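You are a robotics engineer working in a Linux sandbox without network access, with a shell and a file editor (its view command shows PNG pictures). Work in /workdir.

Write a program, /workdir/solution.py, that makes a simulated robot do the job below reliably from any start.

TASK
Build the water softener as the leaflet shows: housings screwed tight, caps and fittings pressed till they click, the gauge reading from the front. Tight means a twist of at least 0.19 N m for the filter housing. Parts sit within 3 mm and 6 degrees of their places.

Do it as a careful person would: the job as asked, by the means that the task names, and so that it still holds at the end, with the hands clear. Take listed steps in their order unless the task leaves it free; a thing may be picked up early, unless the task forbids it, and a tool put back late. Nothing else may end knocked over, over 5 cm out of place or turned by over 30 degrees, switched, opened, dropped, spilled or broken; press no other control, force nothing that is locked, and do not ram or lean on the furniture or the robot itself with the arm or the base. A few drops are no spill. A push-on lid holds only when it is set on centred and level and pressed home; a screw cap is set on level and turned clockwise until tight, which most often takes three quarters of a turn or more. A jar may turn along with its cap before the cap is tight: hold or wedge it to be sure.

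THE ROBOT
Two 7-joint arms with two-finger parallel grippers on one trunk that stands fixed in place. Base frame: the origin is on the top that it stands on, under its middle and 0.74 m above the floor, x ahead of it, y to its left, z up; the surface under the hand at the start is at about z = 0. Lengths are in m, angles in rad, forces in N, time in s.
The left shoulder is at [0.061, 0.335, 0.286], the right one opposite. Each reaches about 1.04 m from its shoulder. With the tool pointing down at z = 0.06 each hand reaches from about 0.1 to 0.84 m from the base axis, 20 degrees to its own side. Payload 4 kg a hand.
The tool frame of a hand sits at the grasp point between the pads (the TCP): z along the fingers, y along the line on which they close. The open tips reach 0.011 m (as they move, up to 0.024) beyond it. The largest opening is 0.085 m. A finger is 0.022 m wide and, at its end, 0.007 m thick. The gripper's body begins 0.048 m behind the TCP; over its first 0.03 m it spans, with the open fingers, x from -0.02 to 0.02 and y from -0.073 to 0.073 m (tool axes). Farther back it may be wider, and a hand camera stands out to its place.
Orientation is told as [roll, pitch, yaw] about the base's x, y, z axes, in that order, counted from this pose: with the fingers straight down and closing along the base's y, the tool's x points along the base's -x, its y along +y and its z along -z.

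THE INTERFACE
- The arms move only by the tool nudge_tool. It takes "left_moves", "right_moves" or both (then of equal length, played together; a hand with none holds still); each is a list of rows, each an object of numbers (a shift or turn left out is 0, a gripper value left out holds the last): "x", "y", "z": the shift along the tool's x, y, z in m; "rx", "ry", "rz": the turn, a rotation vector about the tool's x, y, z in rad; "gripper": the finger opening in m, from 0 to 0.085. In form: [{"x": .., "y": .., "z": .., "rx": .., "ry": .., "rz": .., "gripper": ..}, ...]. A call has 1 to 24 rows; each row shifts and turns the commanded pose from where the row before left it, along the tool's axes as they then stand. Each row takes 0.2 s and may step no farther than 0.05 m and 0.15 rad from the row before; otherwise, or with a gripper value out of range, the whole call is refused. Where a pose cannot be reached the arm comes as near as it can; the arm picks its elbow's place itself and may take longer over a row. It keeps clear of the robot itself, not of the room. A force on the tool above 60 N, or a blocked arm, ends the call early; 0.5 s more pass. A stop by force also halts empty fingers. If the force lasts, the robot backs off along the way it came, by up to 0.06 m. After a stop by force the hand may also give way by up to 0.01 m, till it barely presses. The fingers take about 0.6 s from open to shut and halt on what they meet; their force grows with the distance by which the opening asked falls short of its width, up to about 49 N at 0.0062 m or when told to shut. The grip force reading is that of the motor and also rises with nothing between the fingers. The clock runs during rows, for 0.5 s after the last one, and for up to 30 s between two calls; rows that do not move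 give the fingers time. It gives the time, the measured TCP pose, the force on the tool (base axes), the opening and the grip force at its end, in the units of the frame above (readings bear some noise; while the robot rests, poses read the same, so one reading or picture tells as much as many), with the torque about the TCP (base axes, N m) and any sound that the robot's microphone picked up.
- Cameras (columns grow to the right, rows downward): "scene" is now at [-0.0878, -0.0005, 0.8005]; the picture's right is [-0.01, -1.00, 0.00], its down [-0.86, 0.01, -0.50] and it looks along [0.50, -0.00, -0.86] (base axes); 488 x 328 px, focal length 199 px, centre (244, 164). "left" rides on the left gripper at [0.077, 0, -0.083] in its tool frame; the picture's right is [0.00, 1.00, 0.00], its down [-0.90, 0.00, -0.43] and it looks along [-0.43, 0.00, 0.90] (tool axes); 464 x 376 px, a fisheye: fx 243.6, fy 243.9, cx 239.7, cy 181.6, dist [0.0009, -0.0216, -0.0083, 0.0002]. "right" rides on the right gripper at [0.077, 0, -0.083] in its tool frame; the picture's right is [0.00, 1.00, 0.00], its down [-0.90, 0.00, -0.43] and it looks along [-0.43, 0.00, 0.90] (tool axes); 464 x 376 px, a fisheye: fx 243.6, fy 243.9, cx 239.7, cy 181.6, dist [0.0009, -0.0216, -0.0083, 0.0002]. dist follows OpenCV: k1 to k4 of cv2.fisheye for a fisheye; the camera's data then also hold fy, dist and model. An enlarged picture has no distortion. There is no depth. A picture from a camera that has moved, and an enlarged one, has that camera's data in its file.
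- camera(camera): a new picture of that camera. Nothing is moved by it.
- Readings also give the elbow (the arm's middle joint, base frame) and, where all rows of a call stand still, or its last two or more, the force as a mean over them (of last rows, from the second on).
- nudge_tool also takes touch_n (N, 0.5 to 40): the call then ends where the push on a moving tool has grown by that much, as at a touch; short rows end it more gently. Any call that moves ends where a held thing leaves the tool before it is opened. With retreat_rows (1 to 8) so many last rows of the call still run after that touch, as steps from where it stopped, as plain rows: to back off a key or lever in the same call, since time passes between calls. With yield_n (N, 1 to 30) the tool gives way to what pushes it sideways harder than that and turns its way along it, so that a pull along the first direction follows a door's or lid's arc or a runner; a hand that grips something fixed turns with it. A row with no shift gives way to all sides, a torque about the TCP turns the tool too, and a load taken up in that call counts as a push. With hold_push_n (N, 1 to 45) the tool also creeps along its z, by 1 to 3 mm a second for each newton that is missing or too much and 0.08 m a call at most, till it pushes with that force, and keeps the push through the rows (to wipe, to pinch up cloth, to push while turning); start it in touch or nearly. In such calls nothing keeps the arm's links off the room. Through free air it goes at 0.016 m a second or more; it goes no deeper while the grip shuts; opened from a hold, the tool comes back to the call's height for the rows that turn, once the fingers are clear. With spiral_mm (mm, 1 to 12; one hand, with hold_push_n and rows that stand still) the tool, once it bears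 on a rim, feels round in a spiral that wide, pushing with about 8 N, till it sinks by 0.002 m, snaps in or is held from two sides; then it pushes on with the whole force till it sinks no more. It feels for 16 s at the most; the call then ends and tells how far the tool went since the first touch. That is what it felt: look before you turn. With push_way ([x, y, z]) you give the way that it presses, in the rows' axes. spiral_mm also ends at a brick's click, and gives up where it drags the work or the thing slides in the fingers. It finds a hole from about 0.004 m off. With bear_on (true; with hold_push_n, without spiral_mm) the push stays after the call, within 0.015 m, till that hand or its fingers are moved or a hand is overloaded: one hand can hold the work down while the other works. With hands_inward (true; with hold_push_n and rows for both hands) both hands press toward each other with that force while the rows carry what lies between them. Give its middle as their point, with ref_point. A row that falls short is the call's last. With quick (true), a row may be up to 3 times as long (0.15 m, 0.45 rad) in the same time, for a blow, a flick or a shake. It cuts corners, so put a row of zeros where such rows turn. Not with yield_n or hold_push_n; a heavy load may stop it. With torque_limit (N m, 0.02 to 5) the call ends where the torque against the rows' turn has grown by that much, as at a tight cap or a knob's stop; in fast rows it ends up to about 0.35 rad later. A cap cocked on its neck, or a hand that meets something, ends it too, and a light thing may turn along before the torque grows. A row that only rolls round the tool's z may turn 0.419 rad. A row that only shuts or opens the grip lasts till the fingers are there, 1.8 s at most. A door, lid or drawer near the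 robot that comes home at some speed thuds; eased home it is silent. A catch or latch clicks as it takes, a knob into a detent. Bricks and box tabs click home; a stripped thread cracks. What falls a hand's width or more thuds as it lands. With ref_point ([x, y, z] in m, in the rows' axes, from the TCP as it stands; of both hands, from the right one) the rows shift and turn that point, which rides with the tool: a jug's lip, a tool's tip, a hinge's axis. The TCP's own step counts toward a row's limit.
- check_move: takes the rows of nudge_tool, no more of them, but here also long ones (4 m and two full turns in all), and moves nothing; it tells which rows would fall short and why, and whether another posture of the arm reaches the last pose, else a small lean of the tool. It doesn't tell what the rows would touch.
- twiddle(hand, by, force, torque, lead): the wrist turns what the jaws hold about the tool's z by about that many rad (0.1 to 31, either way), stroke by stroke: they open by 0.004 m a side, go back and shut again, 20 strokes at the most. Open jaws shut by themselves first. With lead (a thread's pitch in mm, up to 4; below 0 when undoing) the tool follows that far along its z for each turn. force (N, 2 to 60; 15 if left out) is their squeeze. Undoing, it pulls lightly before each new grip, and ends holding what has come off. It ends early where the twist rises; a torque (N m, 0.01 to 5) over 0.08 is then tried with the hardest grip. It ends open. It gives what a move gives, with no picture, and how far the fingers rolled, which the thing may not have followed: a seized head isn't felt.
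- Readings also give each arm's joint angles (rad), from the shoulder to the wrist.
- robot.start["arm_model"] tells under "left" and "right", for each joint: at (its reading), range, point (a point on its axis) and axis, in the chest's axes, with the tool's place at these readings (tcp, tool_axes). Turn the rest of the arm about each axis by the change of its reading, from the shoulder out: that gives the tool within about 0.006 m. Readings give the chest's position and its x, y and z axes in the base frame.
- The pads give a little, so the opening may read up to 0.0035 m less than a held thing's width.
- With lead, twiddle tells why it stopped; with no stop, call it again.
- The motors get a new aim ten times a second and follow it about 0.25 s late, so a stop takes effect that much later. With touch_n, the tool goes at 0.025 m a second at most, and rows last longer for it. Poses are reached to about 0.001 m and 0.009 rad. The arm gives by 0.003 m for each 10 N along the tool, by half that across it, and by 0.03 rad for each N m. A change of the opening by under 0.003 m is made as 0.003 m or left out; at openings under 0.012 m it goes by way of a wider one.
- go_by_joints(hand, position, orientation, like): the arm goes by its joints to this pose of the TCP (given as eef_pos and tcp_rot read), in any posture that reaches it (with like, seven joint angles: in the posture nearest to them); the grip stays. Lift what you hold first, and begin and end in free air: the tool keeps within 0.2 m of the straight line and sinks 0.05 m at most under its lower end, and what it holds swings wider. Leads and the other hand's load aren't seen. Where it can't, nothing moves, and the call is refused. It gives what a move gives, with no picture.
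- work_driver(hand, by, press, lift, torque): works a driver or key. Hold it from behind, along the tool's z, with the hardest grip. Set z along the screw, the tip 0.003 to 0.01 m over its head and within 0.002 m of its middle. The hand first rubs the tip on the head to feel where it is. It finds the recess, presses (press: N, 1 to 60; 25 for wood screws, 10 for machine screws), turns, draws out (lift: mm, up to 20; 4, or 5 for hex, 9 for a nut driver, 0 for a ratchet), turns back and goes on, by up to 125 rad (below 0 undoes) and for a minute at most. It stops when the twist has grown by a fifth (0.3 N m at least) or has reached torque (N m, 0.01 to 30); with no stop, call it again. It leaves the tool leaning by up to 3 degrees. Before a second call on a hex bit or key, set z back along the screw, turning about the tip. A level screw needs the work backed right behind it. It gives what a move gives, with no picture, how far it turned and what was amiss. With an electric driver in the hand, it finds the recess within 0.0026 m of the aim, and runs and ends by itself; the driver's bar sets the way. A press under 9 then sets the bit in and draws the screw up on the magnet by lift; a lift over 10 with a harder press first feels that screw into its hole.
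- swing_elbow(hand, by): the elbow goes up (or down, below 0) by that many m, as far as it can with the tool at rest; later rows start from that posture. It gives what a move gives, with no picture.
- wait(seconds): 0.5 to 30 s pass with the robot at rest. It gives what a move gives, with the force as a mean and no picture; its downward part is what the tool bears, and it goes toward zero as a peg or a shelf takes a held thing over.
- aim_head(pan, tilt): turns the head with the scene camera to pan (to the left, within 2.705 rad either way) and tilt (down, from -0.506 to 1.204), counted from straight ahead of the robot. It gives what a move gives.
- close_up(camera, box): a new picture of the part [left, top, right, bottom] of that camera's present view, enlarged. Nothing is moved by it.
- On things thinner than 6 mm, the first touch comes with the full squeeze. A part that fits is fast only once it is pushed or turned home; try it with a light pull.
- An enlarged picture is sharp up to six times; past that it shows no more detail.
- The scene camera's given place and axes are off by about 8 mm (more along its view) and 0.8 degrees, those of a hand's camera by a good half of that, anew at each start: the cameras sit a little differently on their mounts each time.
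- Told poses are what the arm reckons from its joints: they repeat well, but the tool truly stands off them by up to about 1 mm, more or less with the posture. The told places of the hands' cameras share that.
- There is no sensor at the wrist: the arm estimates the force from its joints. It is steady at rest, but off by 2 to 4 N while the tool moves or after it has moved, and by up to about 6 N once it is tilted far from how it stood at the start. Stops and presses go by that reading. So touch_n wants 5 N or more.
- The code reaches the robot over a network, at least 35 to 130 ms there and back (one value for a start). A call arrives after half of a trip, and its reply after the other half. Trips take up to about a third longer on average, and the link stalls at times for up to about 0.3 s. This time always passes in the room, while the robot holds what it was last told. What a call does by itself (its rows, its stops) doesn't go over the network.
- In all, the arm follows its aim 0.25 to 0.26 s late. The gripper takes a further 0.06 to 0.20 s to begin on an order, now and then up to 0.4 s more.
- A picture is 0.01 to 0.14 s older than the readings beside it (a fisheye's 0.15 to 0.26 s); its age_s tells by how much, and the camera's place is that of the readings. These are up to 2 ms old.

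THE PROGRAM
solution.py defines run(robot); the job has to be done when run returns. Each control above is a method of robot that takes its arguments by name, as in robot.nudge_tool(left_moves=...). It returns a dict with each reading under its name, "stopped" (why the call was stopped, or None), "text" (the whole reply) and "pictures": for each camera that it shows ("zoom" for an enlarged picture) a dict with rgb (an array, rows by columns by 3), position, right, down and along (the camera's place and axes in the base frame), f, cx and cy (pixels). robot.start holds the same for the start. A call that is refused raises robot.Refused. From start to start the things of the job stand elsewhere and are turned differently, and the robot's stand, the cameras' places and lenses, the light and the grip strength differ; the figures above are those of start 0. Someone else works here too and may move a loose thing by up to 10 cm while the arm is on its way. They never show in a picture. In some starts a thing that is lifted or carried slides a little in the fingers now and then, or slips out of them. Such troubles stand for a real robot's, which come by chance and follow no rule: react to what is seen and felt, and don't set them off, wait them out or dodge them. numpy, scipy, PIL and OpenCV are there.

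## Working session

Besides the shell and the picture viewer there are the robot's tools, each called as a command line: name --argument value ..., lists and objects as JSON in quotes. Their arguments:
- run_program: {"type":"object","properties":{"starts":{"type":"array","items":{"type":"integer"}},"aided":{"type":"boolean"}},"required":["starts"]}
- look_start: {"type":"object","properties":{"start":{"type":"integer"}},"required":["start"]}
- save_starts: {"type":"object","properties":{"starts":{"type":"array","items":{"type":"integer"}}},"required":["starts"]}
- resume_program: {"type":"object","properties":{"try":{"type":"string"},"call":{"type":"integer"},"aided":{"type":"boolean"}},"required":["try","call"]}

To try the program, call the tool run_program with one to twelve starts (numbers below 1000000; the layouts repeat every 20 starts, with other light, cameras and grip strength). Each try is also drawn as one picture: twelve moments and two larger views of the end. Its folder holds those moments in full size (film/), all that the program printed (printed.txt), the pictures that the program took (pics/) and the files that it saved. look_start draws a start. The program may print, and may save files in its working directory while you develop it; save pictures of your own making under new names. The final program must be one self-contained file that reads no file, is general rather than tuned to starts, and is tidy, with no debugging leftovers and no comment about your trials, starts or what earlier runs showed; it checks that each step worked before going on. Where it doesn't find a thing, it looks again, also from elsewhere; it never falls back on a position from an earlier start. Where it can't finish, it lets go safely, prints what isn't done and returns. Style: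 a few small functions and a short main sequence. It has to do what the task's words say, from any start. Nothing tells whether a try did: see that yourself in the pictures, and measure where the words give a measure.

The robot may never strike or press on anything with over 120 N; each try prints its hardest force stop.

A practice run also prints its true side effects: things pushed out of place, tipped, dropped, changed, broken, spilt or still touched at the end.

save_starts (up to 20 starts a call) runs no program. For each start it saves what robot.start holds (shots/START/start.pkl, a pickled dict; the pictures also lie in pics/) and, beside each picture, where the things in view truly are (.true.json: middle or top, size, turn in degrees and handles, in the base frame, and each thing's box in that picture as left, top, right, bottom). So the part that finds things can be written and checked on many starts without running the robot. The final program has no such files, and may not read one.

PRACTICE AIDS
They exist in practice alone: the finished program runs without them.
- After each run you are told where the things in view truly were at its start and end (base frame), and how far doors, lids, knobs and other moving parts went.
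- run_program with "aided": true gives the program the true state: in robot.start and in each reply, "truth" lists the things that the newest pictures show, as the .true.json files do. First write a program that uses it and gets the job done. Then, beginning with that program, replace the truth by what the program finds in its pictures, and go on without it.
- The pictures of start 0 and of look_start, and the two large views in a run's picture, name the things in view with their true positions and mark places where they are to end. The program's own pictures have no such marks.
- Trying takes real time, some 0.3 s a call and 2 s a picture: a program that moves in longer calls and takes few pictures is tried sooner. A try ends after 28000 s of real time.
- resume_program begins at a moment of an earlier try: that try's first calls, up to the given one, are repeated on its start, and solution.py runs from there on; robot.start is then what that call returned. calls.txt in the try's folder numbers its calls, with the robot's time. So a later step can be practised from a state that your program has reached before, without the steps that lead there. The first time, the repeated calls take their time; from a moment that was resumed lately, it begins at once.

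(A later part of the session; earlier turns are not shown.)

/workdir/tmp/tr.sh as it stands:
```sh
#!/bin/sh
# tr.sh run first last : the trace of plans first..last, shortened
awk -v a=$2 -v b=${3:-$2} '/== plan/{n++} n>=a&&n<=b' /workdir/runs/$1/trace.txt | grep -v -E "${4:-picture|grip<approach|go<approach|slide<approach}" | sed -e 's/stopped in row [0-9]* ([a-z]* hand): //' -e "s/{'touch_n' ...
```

```bash
cd /workdir && cat tmp/t_press.py; tmp/tr.sh 024_start0 7 7; tmp/tr.sh 024_start0 10 10
```

```text
import glob,re,collections,sys
for f in sorted(sum([glob.glob(f'/workdir/runs/{p}/trace.txt') for p in sys.argv[1:]],[])):
    kind=None; out=[]
    for l in open(f):
        if l.startswith('== plan'): kind=' '.join(l.split()[2:4])
        if ' push<' in l and ("'hold_push_n': 45" in l or 'touch_n' in l or 'spiral' in l) or 'snap' in l:
            F=re.search(r'F \[(.*?)\]',l).group(1).split(','); lat=(float(F[0])**2+float(F[1])**2)**.5
            what='sp' if 'spiral' in l else 'T' if 'touch_n' in l else 'top' if 'feel_top' in l else '' if '45}' in l else '?'
            out.append(f"{kind.split()[0][:3] if 'nipple' in kind else kind.split()[1][:3]}{'/'+what if what else ''}:{lat:.0f}{'*' if 'snap' in l else '-'}")
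    print(f.split('/')[-2][2:],' '.join(out))
== plan cartridge cap right final cost 1.6 width 0.024 lean 0.0 0.0 [ 0.4483 -0.2384 0.121 ] cpu 99
 examine cartridge cap 1 0.88 [0.22 0.0301 0.011 ] tilt 0 | err -1.0 0.1 0.0 true tilt 0
 examine cartridge cap 2 0.44 [0.22 0.0301 0.011 ] tilt 0 | err 52.0 -52.9 0.0 true tilt 0
1102 1396.9 R grip<pick [0.2201,0.0304,0.0316] [0.0,0.004,-1.312] F [-2.1,0.8,-0.6] w 0.0143 0.1 
PRINT cartridge cap: the fingers did not close on it
1103 1397.9 R grip<recover [0.2201,0.0304,0.0316] [0.0,0.004,-1.312] F [-2.1,0.8,-0.6] w 0.0264 0.1 
1104 1400.1 R slide<rise<recover [0.2199,0.0296,0.0906] [0.0,0.004,-1.312] F [-1.3,0.6,-0.3] w 0.0264 0.0 
1107 1403.8 R swing<travel<go<outlook [0.1332,-0.0199,0.2599] [0.005,0.003,-1.044] F [0.1,1.5,0.2] w 0.0264 0.0 
1117 1408.0 R swing<travel<go<outlook [0.2703,0.0005,0.2598] [-0.007,0.003,-1.571] F [-1.5,1.2,-1.7] w 0.0264 0.1 
1120 1411.6 R swing<travel<go<outlook [0.2402,0.0999,0.2596] [-0.004,0.004,-1.571] F [-1.1,-0.2,-0.7] w 0.0264 0.0 
1123 1415.3 R swing<travel<go<outlook [0.3437,0.0703,0.2605] [-0.002,-0.002,-2.093] F [-1.2,1.2,0.1] w 0.0264 0.0 
1126 1418.9 R swing<travel<go<outlook [0.2404,0.1701,0.2604] [0.003,-0.001,-1.569] F [-0.8,0.0,-1.6] w 0.0264 0.1 
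1129 1422.8 R swing<travel<go<outlook [0.3702,-0.0708,0.2603] [0.003,0.0,-1.569] F [0.9,1.2,-1.5] w 0.0264 0.1 
1132 1427.0 R swing<travel<go<outlook [0.5244,-0.1504,0.2597] [0.003,0.0,-1.569] F [-0.5,0.1,-1.4] w 0.0264 0.1 
 examine inlet nipple 1 0.17 NONE [ 0.7276 -0.2492 0.0125] tilt 90 | err 329.6 125.8 3.5 true tilt 90
 examine inlet nipple 1 0.19 NONE [ 0.728 -0.2485 0.0125] tilt 90 | err 330.0 126.5 3.5 true tilt 90
1139 1433.6 R swing<travel<go<outlook [0.4405,-0.0699,0.2592] [0.002,-0.001,-1.569] F [-1.2,0.3,-0.7] w 0.0264 0.0 
1142 1437.6 R swing<travel<go<outlook [0.525,-0.15,0.2606] [0.003,0.0,-1.569] F [-1.9,1.4,-0.7] w 0.0264 0.0 
 examine inlet nipple 1 0.19 NONE [ 0.728 -0.2483 0.0125] tilt 90 | err 330.0 126.7 3.5 true tilt 90
 examine inlet nipple 1 0.18 NONE [ 0.727 -0.2503 0.0125] tilt 90 | err 329.0 124.7 3.5 true tilt 90
 examine inlet nipple 1 0.19 NONE [ 0.727 -0.2505 0.0125] tilt 90 | err 329.0 124.5 3.5 true tilt 90
 examine inlet nipple 1 0.19 NONE [ 0.7307 -0.245 0.0125] tilt 90 | err 332.7 130.0 3.5 true tilt 90
1153 1446.2 R swing<travel<go<outlook [0.4232,-0.0492,0.26] [0.002,-0.002,-1.049] F [0.3,0.1,-0.8] w 0.0264 0.1 
1156 1450.5 R swing<travel<go<outlook [0.1694,0.1401,0.26] [0.002,-0.002,0.002] F [-0.7,-0.3,-0.7] w 0.0264 0.1 
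1159 1454.2 R swing<travel<go<outlook [0.4102,0.0304,0.2601] [0.004,0.002,0.002] F [-1.0,0.6,-0.4] w 0.0264 0.1 
1162 1457.7 R swing<travel<go<outlook [0.4394,-0.1669,0.2607] [0.0,-0.003,-0.523] F [-1.3,1.3,-1.6] w 0.0264 0.0 
1165 1461.0 R swing<travel<go<outlook [0.4987,-0.2803,0.2602] [0.0,0.005,-1.048] F [-0.9,1.3,-1.4] w 0.0264 0.0 
 examine inlet nipple 1 0.17 NONE [ 0.7231 -0.2591 0.0125] tilt 90 | err 325.1 115.9 3.5 true tilt 90
 examine inlet nipple 1 0.14 NONE [ 0.7221 -0.2676 0.0125] tilt 90 | err 324.1 107.4 3.5 true tilt 90
 examine inlet nipple 1 0.18 NONE [ 0.7233 -0.2595 0.0125] tilt 90 | err 325.3 115.5 3.5 true tilt 90
1172 1476.0 R swing<travel<go<outlook [0.7093,-0.44,0.2598] [0.0,-0.003,1.569] F [-0.3,1.1,-1.4] w 0.0264 0.0 
1175 1479.1 R swing<travel<go<outlook [0.6799,-0.2695,0.2607] [-0.002,0.0,1.57] F [-0.1,-0.2,-1.2] w 0.0264 0.1 
1178 1483.7 R swing<travel<go<outlook [0.5126,-0.4096,0.2601] [-0.004,0.002,2.091] F [-0.3,1.3,-2.4] w 0.0264 0.0 
1181 1487.9 R swing<travel<go<outlook [0.6599,-0.3358,0.2604] [-0.002,0.002,2.091] F [-0.5,-1.1,-1.1] w 0.0264 0.1 
 examine inlet nipple 1 0.17 NONE [ 0.7465 -0.2863 0.0125] tilt 90 | err 348.5 88.7 3.5 true tilt 90
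 examine inlet nipple 1 0.18 NONE [ 0.7465 -0.2862 0.0125] tilt 90 | err 348.5 88.8 3.5 true tilt 90
1186 1492.5 R swing<travel<go<outlook [0.6432,-0.4764,0.26] [-0.004,0.0,2.089] F [0.1,0.4,-1.1] w 0.0264 0.0 
1189 1496.4 R swing<travel<go<outlook [0.6102,-0.3375,0.2593] [0.002,0.004,2.613] F [0.0,0.4,0.0] w 0.0264 0.0 
1192 1500.2 R swing<travel<go<outlook [0.6801,-0.311,0.2596] [0.003,-0.003,-3.14] F [-1.4,0.9,-0.5] w 0.0264 0.1 
1195 1504.9 R swing<travel<go<outlook [0.677,-0.44,0.26] [-0.002,-0.003,2.096] F [-0.5,0.1,-0.8] w 0.0264 0.0 
1198 1512.0 R swing<travel<go<outlook [0.6638,-0.3871,0.2598] [-0.004,0.0,0.523] F [-0.2,-0.7,-0.7] w 0.0264 0.0 
1201 1515.2 R swing<travel<go<outlook [0.6593,-0.2366,0.2599] [0.0,0.0,1.049] F [0.0,-0.8,-2.0] w 0.0264 0.0 
 examine inlet nipple 1 0.14 NONE [ 0.7416 -0.2845 0.0125] tilt 90 | err 343.6 90.5 3.5 true tilt 90
 examine inlet nipple 1 0.14 NONE [ 0.74 -0.284 0.0125] tilt 90 | err 342.0 91.0 3.5 true tilt 90
== plan cartridge cap right final cost 3.4 width 0.024 lean 0.0 0.0 [ 0.387 -0.17 0.121] cpu 125
 examine cartridge cap 1 0.89 [0.167 0.0825 0.011 ] tilt 0 | err -1.0 -0.5 0.0 true tilt 0
 examine cartridge cap 2 0.89 [0.1671 0.0825 0.011 ] tilt 0 | err -0.9 -0.5 0.0 true tilt 0
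1464 1827.2 R grip<pick [0.1668,0.0827,0.0322] [0.003,0.0,-2.88] F [-1.5,1.3,2.0] w 0.024 42.1 
1465 1828.4 R slide<rise<pick [0.1669,0.0821,0.0614] [0.0,0.0,-2.88] F [-1.3,0.4,-1.0] w 0.024 41.7 
1466 1829.4 R slide<travel<insert [0.167,0.0822,0.1213] [-0.001,0.0,-2.88] F [-1.2,-0.5,-1.7] w 0.024 41.6 
1467 1832.5 R swing<travel<insert [0.3866,-0.1708,0.1863] [0.005,0.0,-2.955] F [-1.9,-0.3,-0.3] w 0.024 41.4 
 refine 1 marks 3 off 0.3 mm 0.1 [ 0.4084 -0.1517] 130.8 | true [0.409,-0.153] 131.0
 hold cartridge cap sunk 0 [ 0.3869 -0.1702 0.1649] tilt 0 | err -0.1 -0.2 -0.1 true tilt 0
1472 1836.1 R slide<insert [0.3866,-0.1701,0.1861] [0.005,0.0,-2.953] F [-1.9,-0.3,-0.4] w 0.024 41.2 
1473 1840.1 R slide<lower<insert [0.3878,-0.1699,0.1504] [0.005,0.0,-2.953] F [-1.3,-0.5,1.8] w 0.024 41.9 STOP touch 
1474 1842.8 R push<press_home {'hold_push_n': 45} [0.3896,-0.1694,0.1445] [0.003,0.01,-2.955] F [-8.4,-5.4,44.6] w 0.024 41.6 {'heard': 'snap'}
1475 1844.7 R push<press_home {'hold_push_n': 2} [0.3878,-0.1697,0.1447] [0.003,0.009,-2.953] F [1.7,0.4,2.0] w 0.024 41.7 
1476 1845.7 R grip<release<let_go<press_home [0.3868,-0.1698,0.1435] [0.002,-0.002,-2.953] F [-1.2,0.5,0.7] w 0.0381 0.1 
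1477 1846.7 R slide<rise<let_go<press_home [0.3869,-0.1702,0.1741] [0.002,0.0,-2.953] F [-1.0,0.5,-1.8] w 0.0381 0.0 
 examine cartridge cap 1 0.87 [ 0.387 -0.1703 0.128 ] tilt 0 | err -1.0 0.7 -0.0 true tilt 0
1480 1849.8 R swing<travel<go<outlook [0.3584,-0.0648,0.2605] [-0.002,0.0,-2.616] F [-1.3,-0.2,-0.8] w 0.0381 0.0 
1483 1854.5 R swing<travel<go<outlook [0.6249,-0.4269,0.2596] [-0.002,0.0,2.62] F [-0.9,0.5,-0.8] w 0.0381 0.0 
 examine inlet nipple 1 0.15 NONE [ 0.7472 -0.2815 0.0125] tilt 90 | err 349.2 93.5 3.5 true tilt 90
 examine inlet nipple 1 0.15 NONE [ 0.7472 -0.2815 0.0125] tilt 90 | err 349.2 93.5 3.5 true tilt 90
 examine inlet nipple 1 0.16 NONE [ 0.7472 -0.2815 0.0125] tilt 90 | err 349.2 93.5 3.5 true tilt 90
 examine inlet nipple 1 0.14 NONE [ 0.7502 -0.282 0.0125] tilt 90 | err 352.2 93.0 3.5 true tilt 90
1492 1862.3 R swing<travel<go<outlook [0.5086,-0.2514,0.2599] [0.002,0.005,3.14] F [0.9,-0.9,-0.4] w 0.0381 0.0 
1502 1868.4 R swing<travel<go<outlook [0.6883,-0.348,0.2598] [-0.003,0.002,2.616] F [-1.9,0.5,-0.5] w 0.0381 0.1 
 examine inlet nipple 1 0.15 NONE [ 0.7588 -0.2843 0.0125] tilt 90 | err 360.8 90.7 3.5 true tilt 90
 examine inlet nipple 1 0.14 NONE [ 0.7565 -0.2847 0.0125] tilt 90 | err 358.5 90.3 3.5 true tilt 90
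 examine inlet nipple 1 0.14 NONE [ 0.7585 -0.2842 0.0125] tilt 90 | err 360.5 90.8 3.5 true tilt 90
 examine inlet nipple 1 0.15 NONE [ 0.76 -0.2835 0.0125] tilt 90 | err 362.0 91.5 3.5 true tilt 90
 examine inlet nipple 1 0.14 NONE [ 0.7588 -0.284 0.0125] tilt 90 | err 360.8 91.0 3.5 true tilt 90
 examine inlet nipple 1 0.15 NONE [ 0.7595 -0.284 0.0125] tilt 90 | err 361.5 91.0 3.5 true tilt 90
1515 1879.8 R swing<travel<go<outlook [0.5324,-0.1906,0.2599] [-0.002,0.003,3.129] F [-0.8,-0.4,-0.2] w 0.0381 0.2 
1516 1881.8 R swing<travel<go<outlook [0.3758,-0.0332,0.2599] [0.005,0.002,-2.62] F [-0.5,-0.7,-0.1] w 0.0381 0.1 
1519 1887.0 R swing<travel<go<outlook [0.6771,-0.3385,0.261] [0.0,0.005,2.618] F [-0.3,0.3,-0.2] w 0.0381 0.0 
 examine inlet nipple 1 0.14 NONE [ 0.743 -0.285 0.0125] tilt 90 | err 345.0 90.0 3.5 true tilt 90
 examine inlet nipple 1 0.14 NONE [ 0.7425 -0.285 0.0125] tilt 90 | err 344.5 90.0 3.5 true tilt 90
 examine inlet nipple 1 0.14 NONE [ 0.7365 -0.281 0.0125] tilt 90 | err 338.5 94.0 3.5 true tilt 90
 examine inlet nipple 1 0.14 NONE [ 0.7428 -0.285 0.0125] tilt 90 | err 344.8 90.0 3.5 true tilt 90
 examine inlet nipple 1 0.14 NONE [ 0.7425 -0.2852 0.0125] tilt 90 | err 344.5 89.8 3.5 true tilt 90
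1530 1896.8 R swing<travel<go<outlook [0.5964,-0.2198,0.2597] [0.001,0.002,2.62] F [-0.6,-0.2,0.1] w 0.0381 0.1 
1533 1899.9 R swing<travel<go<outlook [0.4403,-0.0998,0.2602] [0.002,0.002,3.14] F [0.3,-0.6,-0.9] w 0.0381 0.1 
1536 1903.7 R swing<travel<go<outlook [0.51,-0.1994,0.2605] [0.002,-0.002,3.14] F [-1.6,0.5,-0.4] w 0.0381 0.1 
1539 1906.8 R swing<travel<go<outlook [0.4758,-0.3033,0.2605] [-0.002,0.0,2.614] F [0.2,-0.6,-0.5] w 0.0381 0.0 
1542 1912.1 R swing<travel<go<outlook [0.7094,-0.4399,0.2592] [0.003,-0.005,1.573] F [-1.9,0.8,0.8] w 0.0381 0.1 
1545 1917.2 R swing<travel<go<outlook [0.4896,-0.2042,0.2601] [-0.006,-0.005,2.346] F [-0.9,-1.3,-0.5] w 0.0381 0.0 
1546 1920.7 R swing<travel<go<outlook [0.2698,0.0298,0.26] [0.0,-0.004,3.142] F [-0.3,-0.2,-1.4] w 0.0381 0.1 
1549 1924.9 R swing<travel<go<outlook [0.5942,-0.2197,0.2602] [0.001,-0.002,2.096] F [-2.4,1.3,-0.7] w 0.0381 0.1 
1552 1928.9 R swing<travel<go<outlook [0.3928,0.0135,0.2604] [0.002,0.002,2.096] F [-1.9,-0.8,-0.9] w 0.0381 0.1 
1555 1932.0 R swing<travel<go<outlook [0.2902,0.0836,0.2597] [0.002,0.002,2.621] F [0.0,-0.9,-1.0] w 0.0381 0.0 
1558 1937.0 R swing<travel<go<outlook [0.5802,-0.3408,0.2599] [0.003,-0.002,1.567] F [-0.3,1.1,-0.5] w 0.0381 0.0 
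1561 1941.5 R swing<travel<go<outlook [0.2898,-0.4234,0.2595] [0.0,-0.005,0.52] F [-1.3,0.1,-1.3] w 0.0381 0.2 
1564 1945.0 R swing<travel<go<outlook [0.4107,-0.3366,0.2592] [0.0,-0.002,0.522] F [-2.0,-0.4,-0.7] w 0.0381 0.0 
1567 1949.6 R swing<travel<go<outlook [0.3698,0.07,0.2593] [0.0,0.0,1.571] F [-1.1,-0.1,-0.5] w 0.0381 0.0 
1572 1955.7 R swing<travel<go<outlook [0.5799,-0.3376,0.2596] [0.005,0.0,0.522] F [-1.2,0.9,-1.1] w 0.0381 0.0 
1575 1959.2 R swing<travel<go<outlook [0.6768,-0.2403,0.2598] [0.004,-0.002,1.049] F [-1.4,-0.4,-0.9] w 0.0381 0.0 
1580 1964.8 R swing<travel<go<outlook [0.4732,-0.0504,0.2599] [-0.004,-0.002,2.096] F [0.1,-1.1,-1.1] w 0.0381 0.1 
1581 1967.0 R swing<travel<go<outlook [0.27,0.1399,0.2595] [-0.002,0.002,-3.14] F [-0.4,-0.6,-0.7] w 0.0381 0.0 
1584 1971.2 R swing<travel<go<outlook [0.4734,-0.1361,0.2598] [-0.004,-0.005,2.095] F [-0.9,1.0,-0.8] w 0.0381 0.0 
1585 1974.1 R swing<travel<go<outlook [0.6771,-0.4104,0.2601] [0.005,0.002,1.045] F [-1.8,0.8,-0.4] w 0.0381 0.1 
1588 1980.8 R swing<travel<go<outlook [0.6809,-0.369,0.2598] [0.002,0.0,2.616] F [-1.9,-1.3,-1.2] w 0.0381 0.1 
 examine inlet nipple 1 0.17 NONE [ 0.754 -0.2852 0.0125] tilt 90 | err 356.0 89.8 3.5 true tilt 90
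 examine inlet nipple 1 0.17 NONE [ 0.754 -0.2853 0.0125] tilt 90 | err 356.0 89.7 3.5 true tilt 90
```

```bash
cd /workdir/tmp && python t_press.py '024_*' | cut -c1-250; grep -h -A3 "push<feel_top" ../runs/024*/trace.txt | grep proud | tr -d '\n' | tr -s ' '; echo; cat mock.py | head -60; cat t_moved.py | head -20
```

```text
4_start0 cap:9* cap:10* cap:8* inl/sp:3- inl:12* out/sp:2- out:12- out/top:11* kno:13* kno/?:0* gau:10- gau/top:15*
4_start10 rin/sp:1- rin/sp:2- cap:7* cap/sp:2- cap:11* cap:11* inl:14* inl/?:1* out:12- out/top:9- out/T:0- out/top:10- out/T:2- out/sp:6- out:3* kno/sp:1- kno:14* gau:13- gau/top:18*
4_start11 cap:10* cap:8* cap:11* hou/sp:5-
4_start2 rin/sp:1- rin/sp:0- cap:16* cap:14* cap/sp:1- cap:13* hou/sp:3- inl:13- inl/?:1* out/sp:1- out:10* kno/sp:1- kno:9* gau:14* gau/?:1*
4_start3 cap:11* cap:11* cap/sp:1- cap:12* inl:11- inl/?:2* out:12- out/top:16* kno/sp:5- kno/sp:5-
4_start5 rin/sp:2- cap:8* cap:9* cap/sp:0- cap:12* inl:4- inl/top:5* out/sp:1- out:11* kno:8* gau:6* gau/?:2*
4_start6 cap:4* cap/sp:3- cap:8* cap:8* hou/sp:14-
4_start7 cap:6* cap:10* cap:8* inl:8* out:11* kno:19* gau:15- gau/top:19*
4_start8 cap:6* cap:8* cap:8*
4_start9 rin/sp:3- cap/sp:2* cap:7* cap:10* inl/sp:1- inl:3- inl/top:7* out/sp:2- out:9* kno:9* gau:8* gau/?:1*
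 proud -0.3 proud -0.3 proud 1.5 proud 1.8 proud 0.6 proud 0.6 proud 0.1 proud 1.1 proud 0.0
"""Ideal kinematic stand-in for the robot; records the closest approach to the true leaflet and wall."""
import sys,json,pickle,time,types,numpy as np
def build(*names):
    src=''.join(open(f'/workdir/src/{n}.py').read() for n in names)
    M=types.ModuleType('M'); sys.modules['M']=M; exec(compile(src,'src','exec'),M.__dict__); open('/workdir/tmp/src_all.py','w').write(src); return M
def truth_of(i):
    T={}
    for c in ('scene','left','right'):
        t=json.load(open(f'/workdir/shots/{i}/pics/000_{c}.true.json')); t=t if isinstance(t,list) else t['things']
        for x in t: T[(x['name'],tuple(x['centre']))]=x
    return list(T.values())
class Mock:
    class Refused(Exception): pass
    def __init__(s,M,i):
        s.M=M; s.start=dict(pickle.load(open(f'/workdir/shots/{i}/start.pkl','rb'))); s.start['truth']=s.truth=truth_of(i); s.state=dict(s.start); s.t=0
        s.arms={h:M.Arm(s,h) for h in ('left','right')}; s.worst=dict(leaf=1,wall=1,arm=1); s.started=False
        rings=sorted([x for x in s.truth if 'ring' in x['name']],key=lambda x:np.linalg.norm(np.array(x['centre'])-[y for y in s.truth if 'sediment' in y['name']][0]['centre']))
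        s.tab=M.frame([*rings[0]['centre'][:2],0],M.turn('z',np.radians(rings[0]['yaw'])))
    def check(s,h,qs):
        a=s.arms[h]; p,r=a.body(qs,a.width); l=s.M.carry(np.linalg.inv(s.tab),p)
        wall=0.375-l[...,1]-r
        leaf=np.max([(0.225+0.577*l[...,2]-l[...,1])*0.866,abs(l[...,0]-0.273)-0.19,l[...,2]-0.27],0)-r
        o=s.arms['left' if h=='right' else 'right']; po,ro=o.body(o.joints[None],o.width)
        arm=(s.M.cdist(p.reshape(-1,3),po[0])-ro-np.tile(r,len(p))[:,None]).min()
        if s.t>4:
            for k,v in (('leaf',leaf.min()),('wall',wall.min()),('arm',arm)): s.worst[k]=min(s.worst[k],round(float(v),3))
    def reply(s,h,pose,q):
        a=s.arms[h]; s.check(h,np.linspace(a.joints,q,15)); a.pose=pose; a.joints=q
        s.state.update({f'{h}_eef_pos':pose[:3,3].tolist(),f'{h}_tcp_rot':s.M.Rotation.from_matrix(pose[:3,:3]@s.M.DOWN).as_euler('xyz').tolist(),f'{h}_joint angles':q.tolist(),f'{h}_gripper_width':a.width,'time':s.t,'stopped':None})
        return dict(s.state)
    def nudge_tool(s,left_moves=None,right_moves=None,**kw):
        h='left' if left_moves else 'right'; a=s.arms[h]; p=a.pose
        for r in left_moves or right_moves:
            p=p@s.M.frame([r.get(k,0) for k in 'xyz'],s.M.Rotation.from_rotvec([r.get('r'+k,0) for k in 'xyz']).as_matrix()); s.t+=0.2
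            a.width=r.get('gripper',a.width)
        s.t+=0.6; return s.reply(h,p,a.solve(p[None])[0][0])
    def go_by_joints(s,hand,position,orientation,like):
        s.t+=1+abs(np.array(like)-s.arms[hand].joints).max()/0.36
        return s.reply(hand,s.M.frame(position,s.M.Rotation.from_euler('xyz',orientation).as_matrix()@s.M.DOWN),np.array(like))
    def check_move(s,**kw): return {'text':''}
    def camera(s,camera): return {'pictures':{camera:s.start['pictures'][camera]},'truth':s.truth}
    def close_up(s,camera,box): return {'pictures':{'zoom':s.start['pictures'][camera]},'truth':s.truth}
if __name__=='__main__':
    import os; os.chdir('/workdir/tmp')
    M=build('a_head','b_arm','c_plan','x_survey','z_dev')
    for i in range(20):
        r=Mock(M,i); M.LOG.clear(); M.SEEN.clear(); M.run(r); print(i,round(r.t),r.worst)
from data import *
for r in sys.argv[1:]:
    L=log(r,True); last={}
    for l in L:
        for t in l['truth']:
            n=t['name']
            if 'base' in n or 'tray' in n or 'leaflet' in n or 'gauge' in n or 'knob' in n:
                key=n+(str(t['size']) if 'tray' in n else ''); c=np.array(t['centre'])
                if 'tray' in n:
                    prev=[k for k in last if k.startswith(n) and np.linalg.norm(last[k][0]-c)<0.2]; key=prev[0] if prev else n+str(len(last))
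                if key in last and (np.linalg.norm(c-last[key][0])>0.006): print(r,n,'calls',last[key][1],'->',l['n'],last[key][0].round(3),c.round(3),t['yaw'])
                last[key]=(c,l['n'])
```

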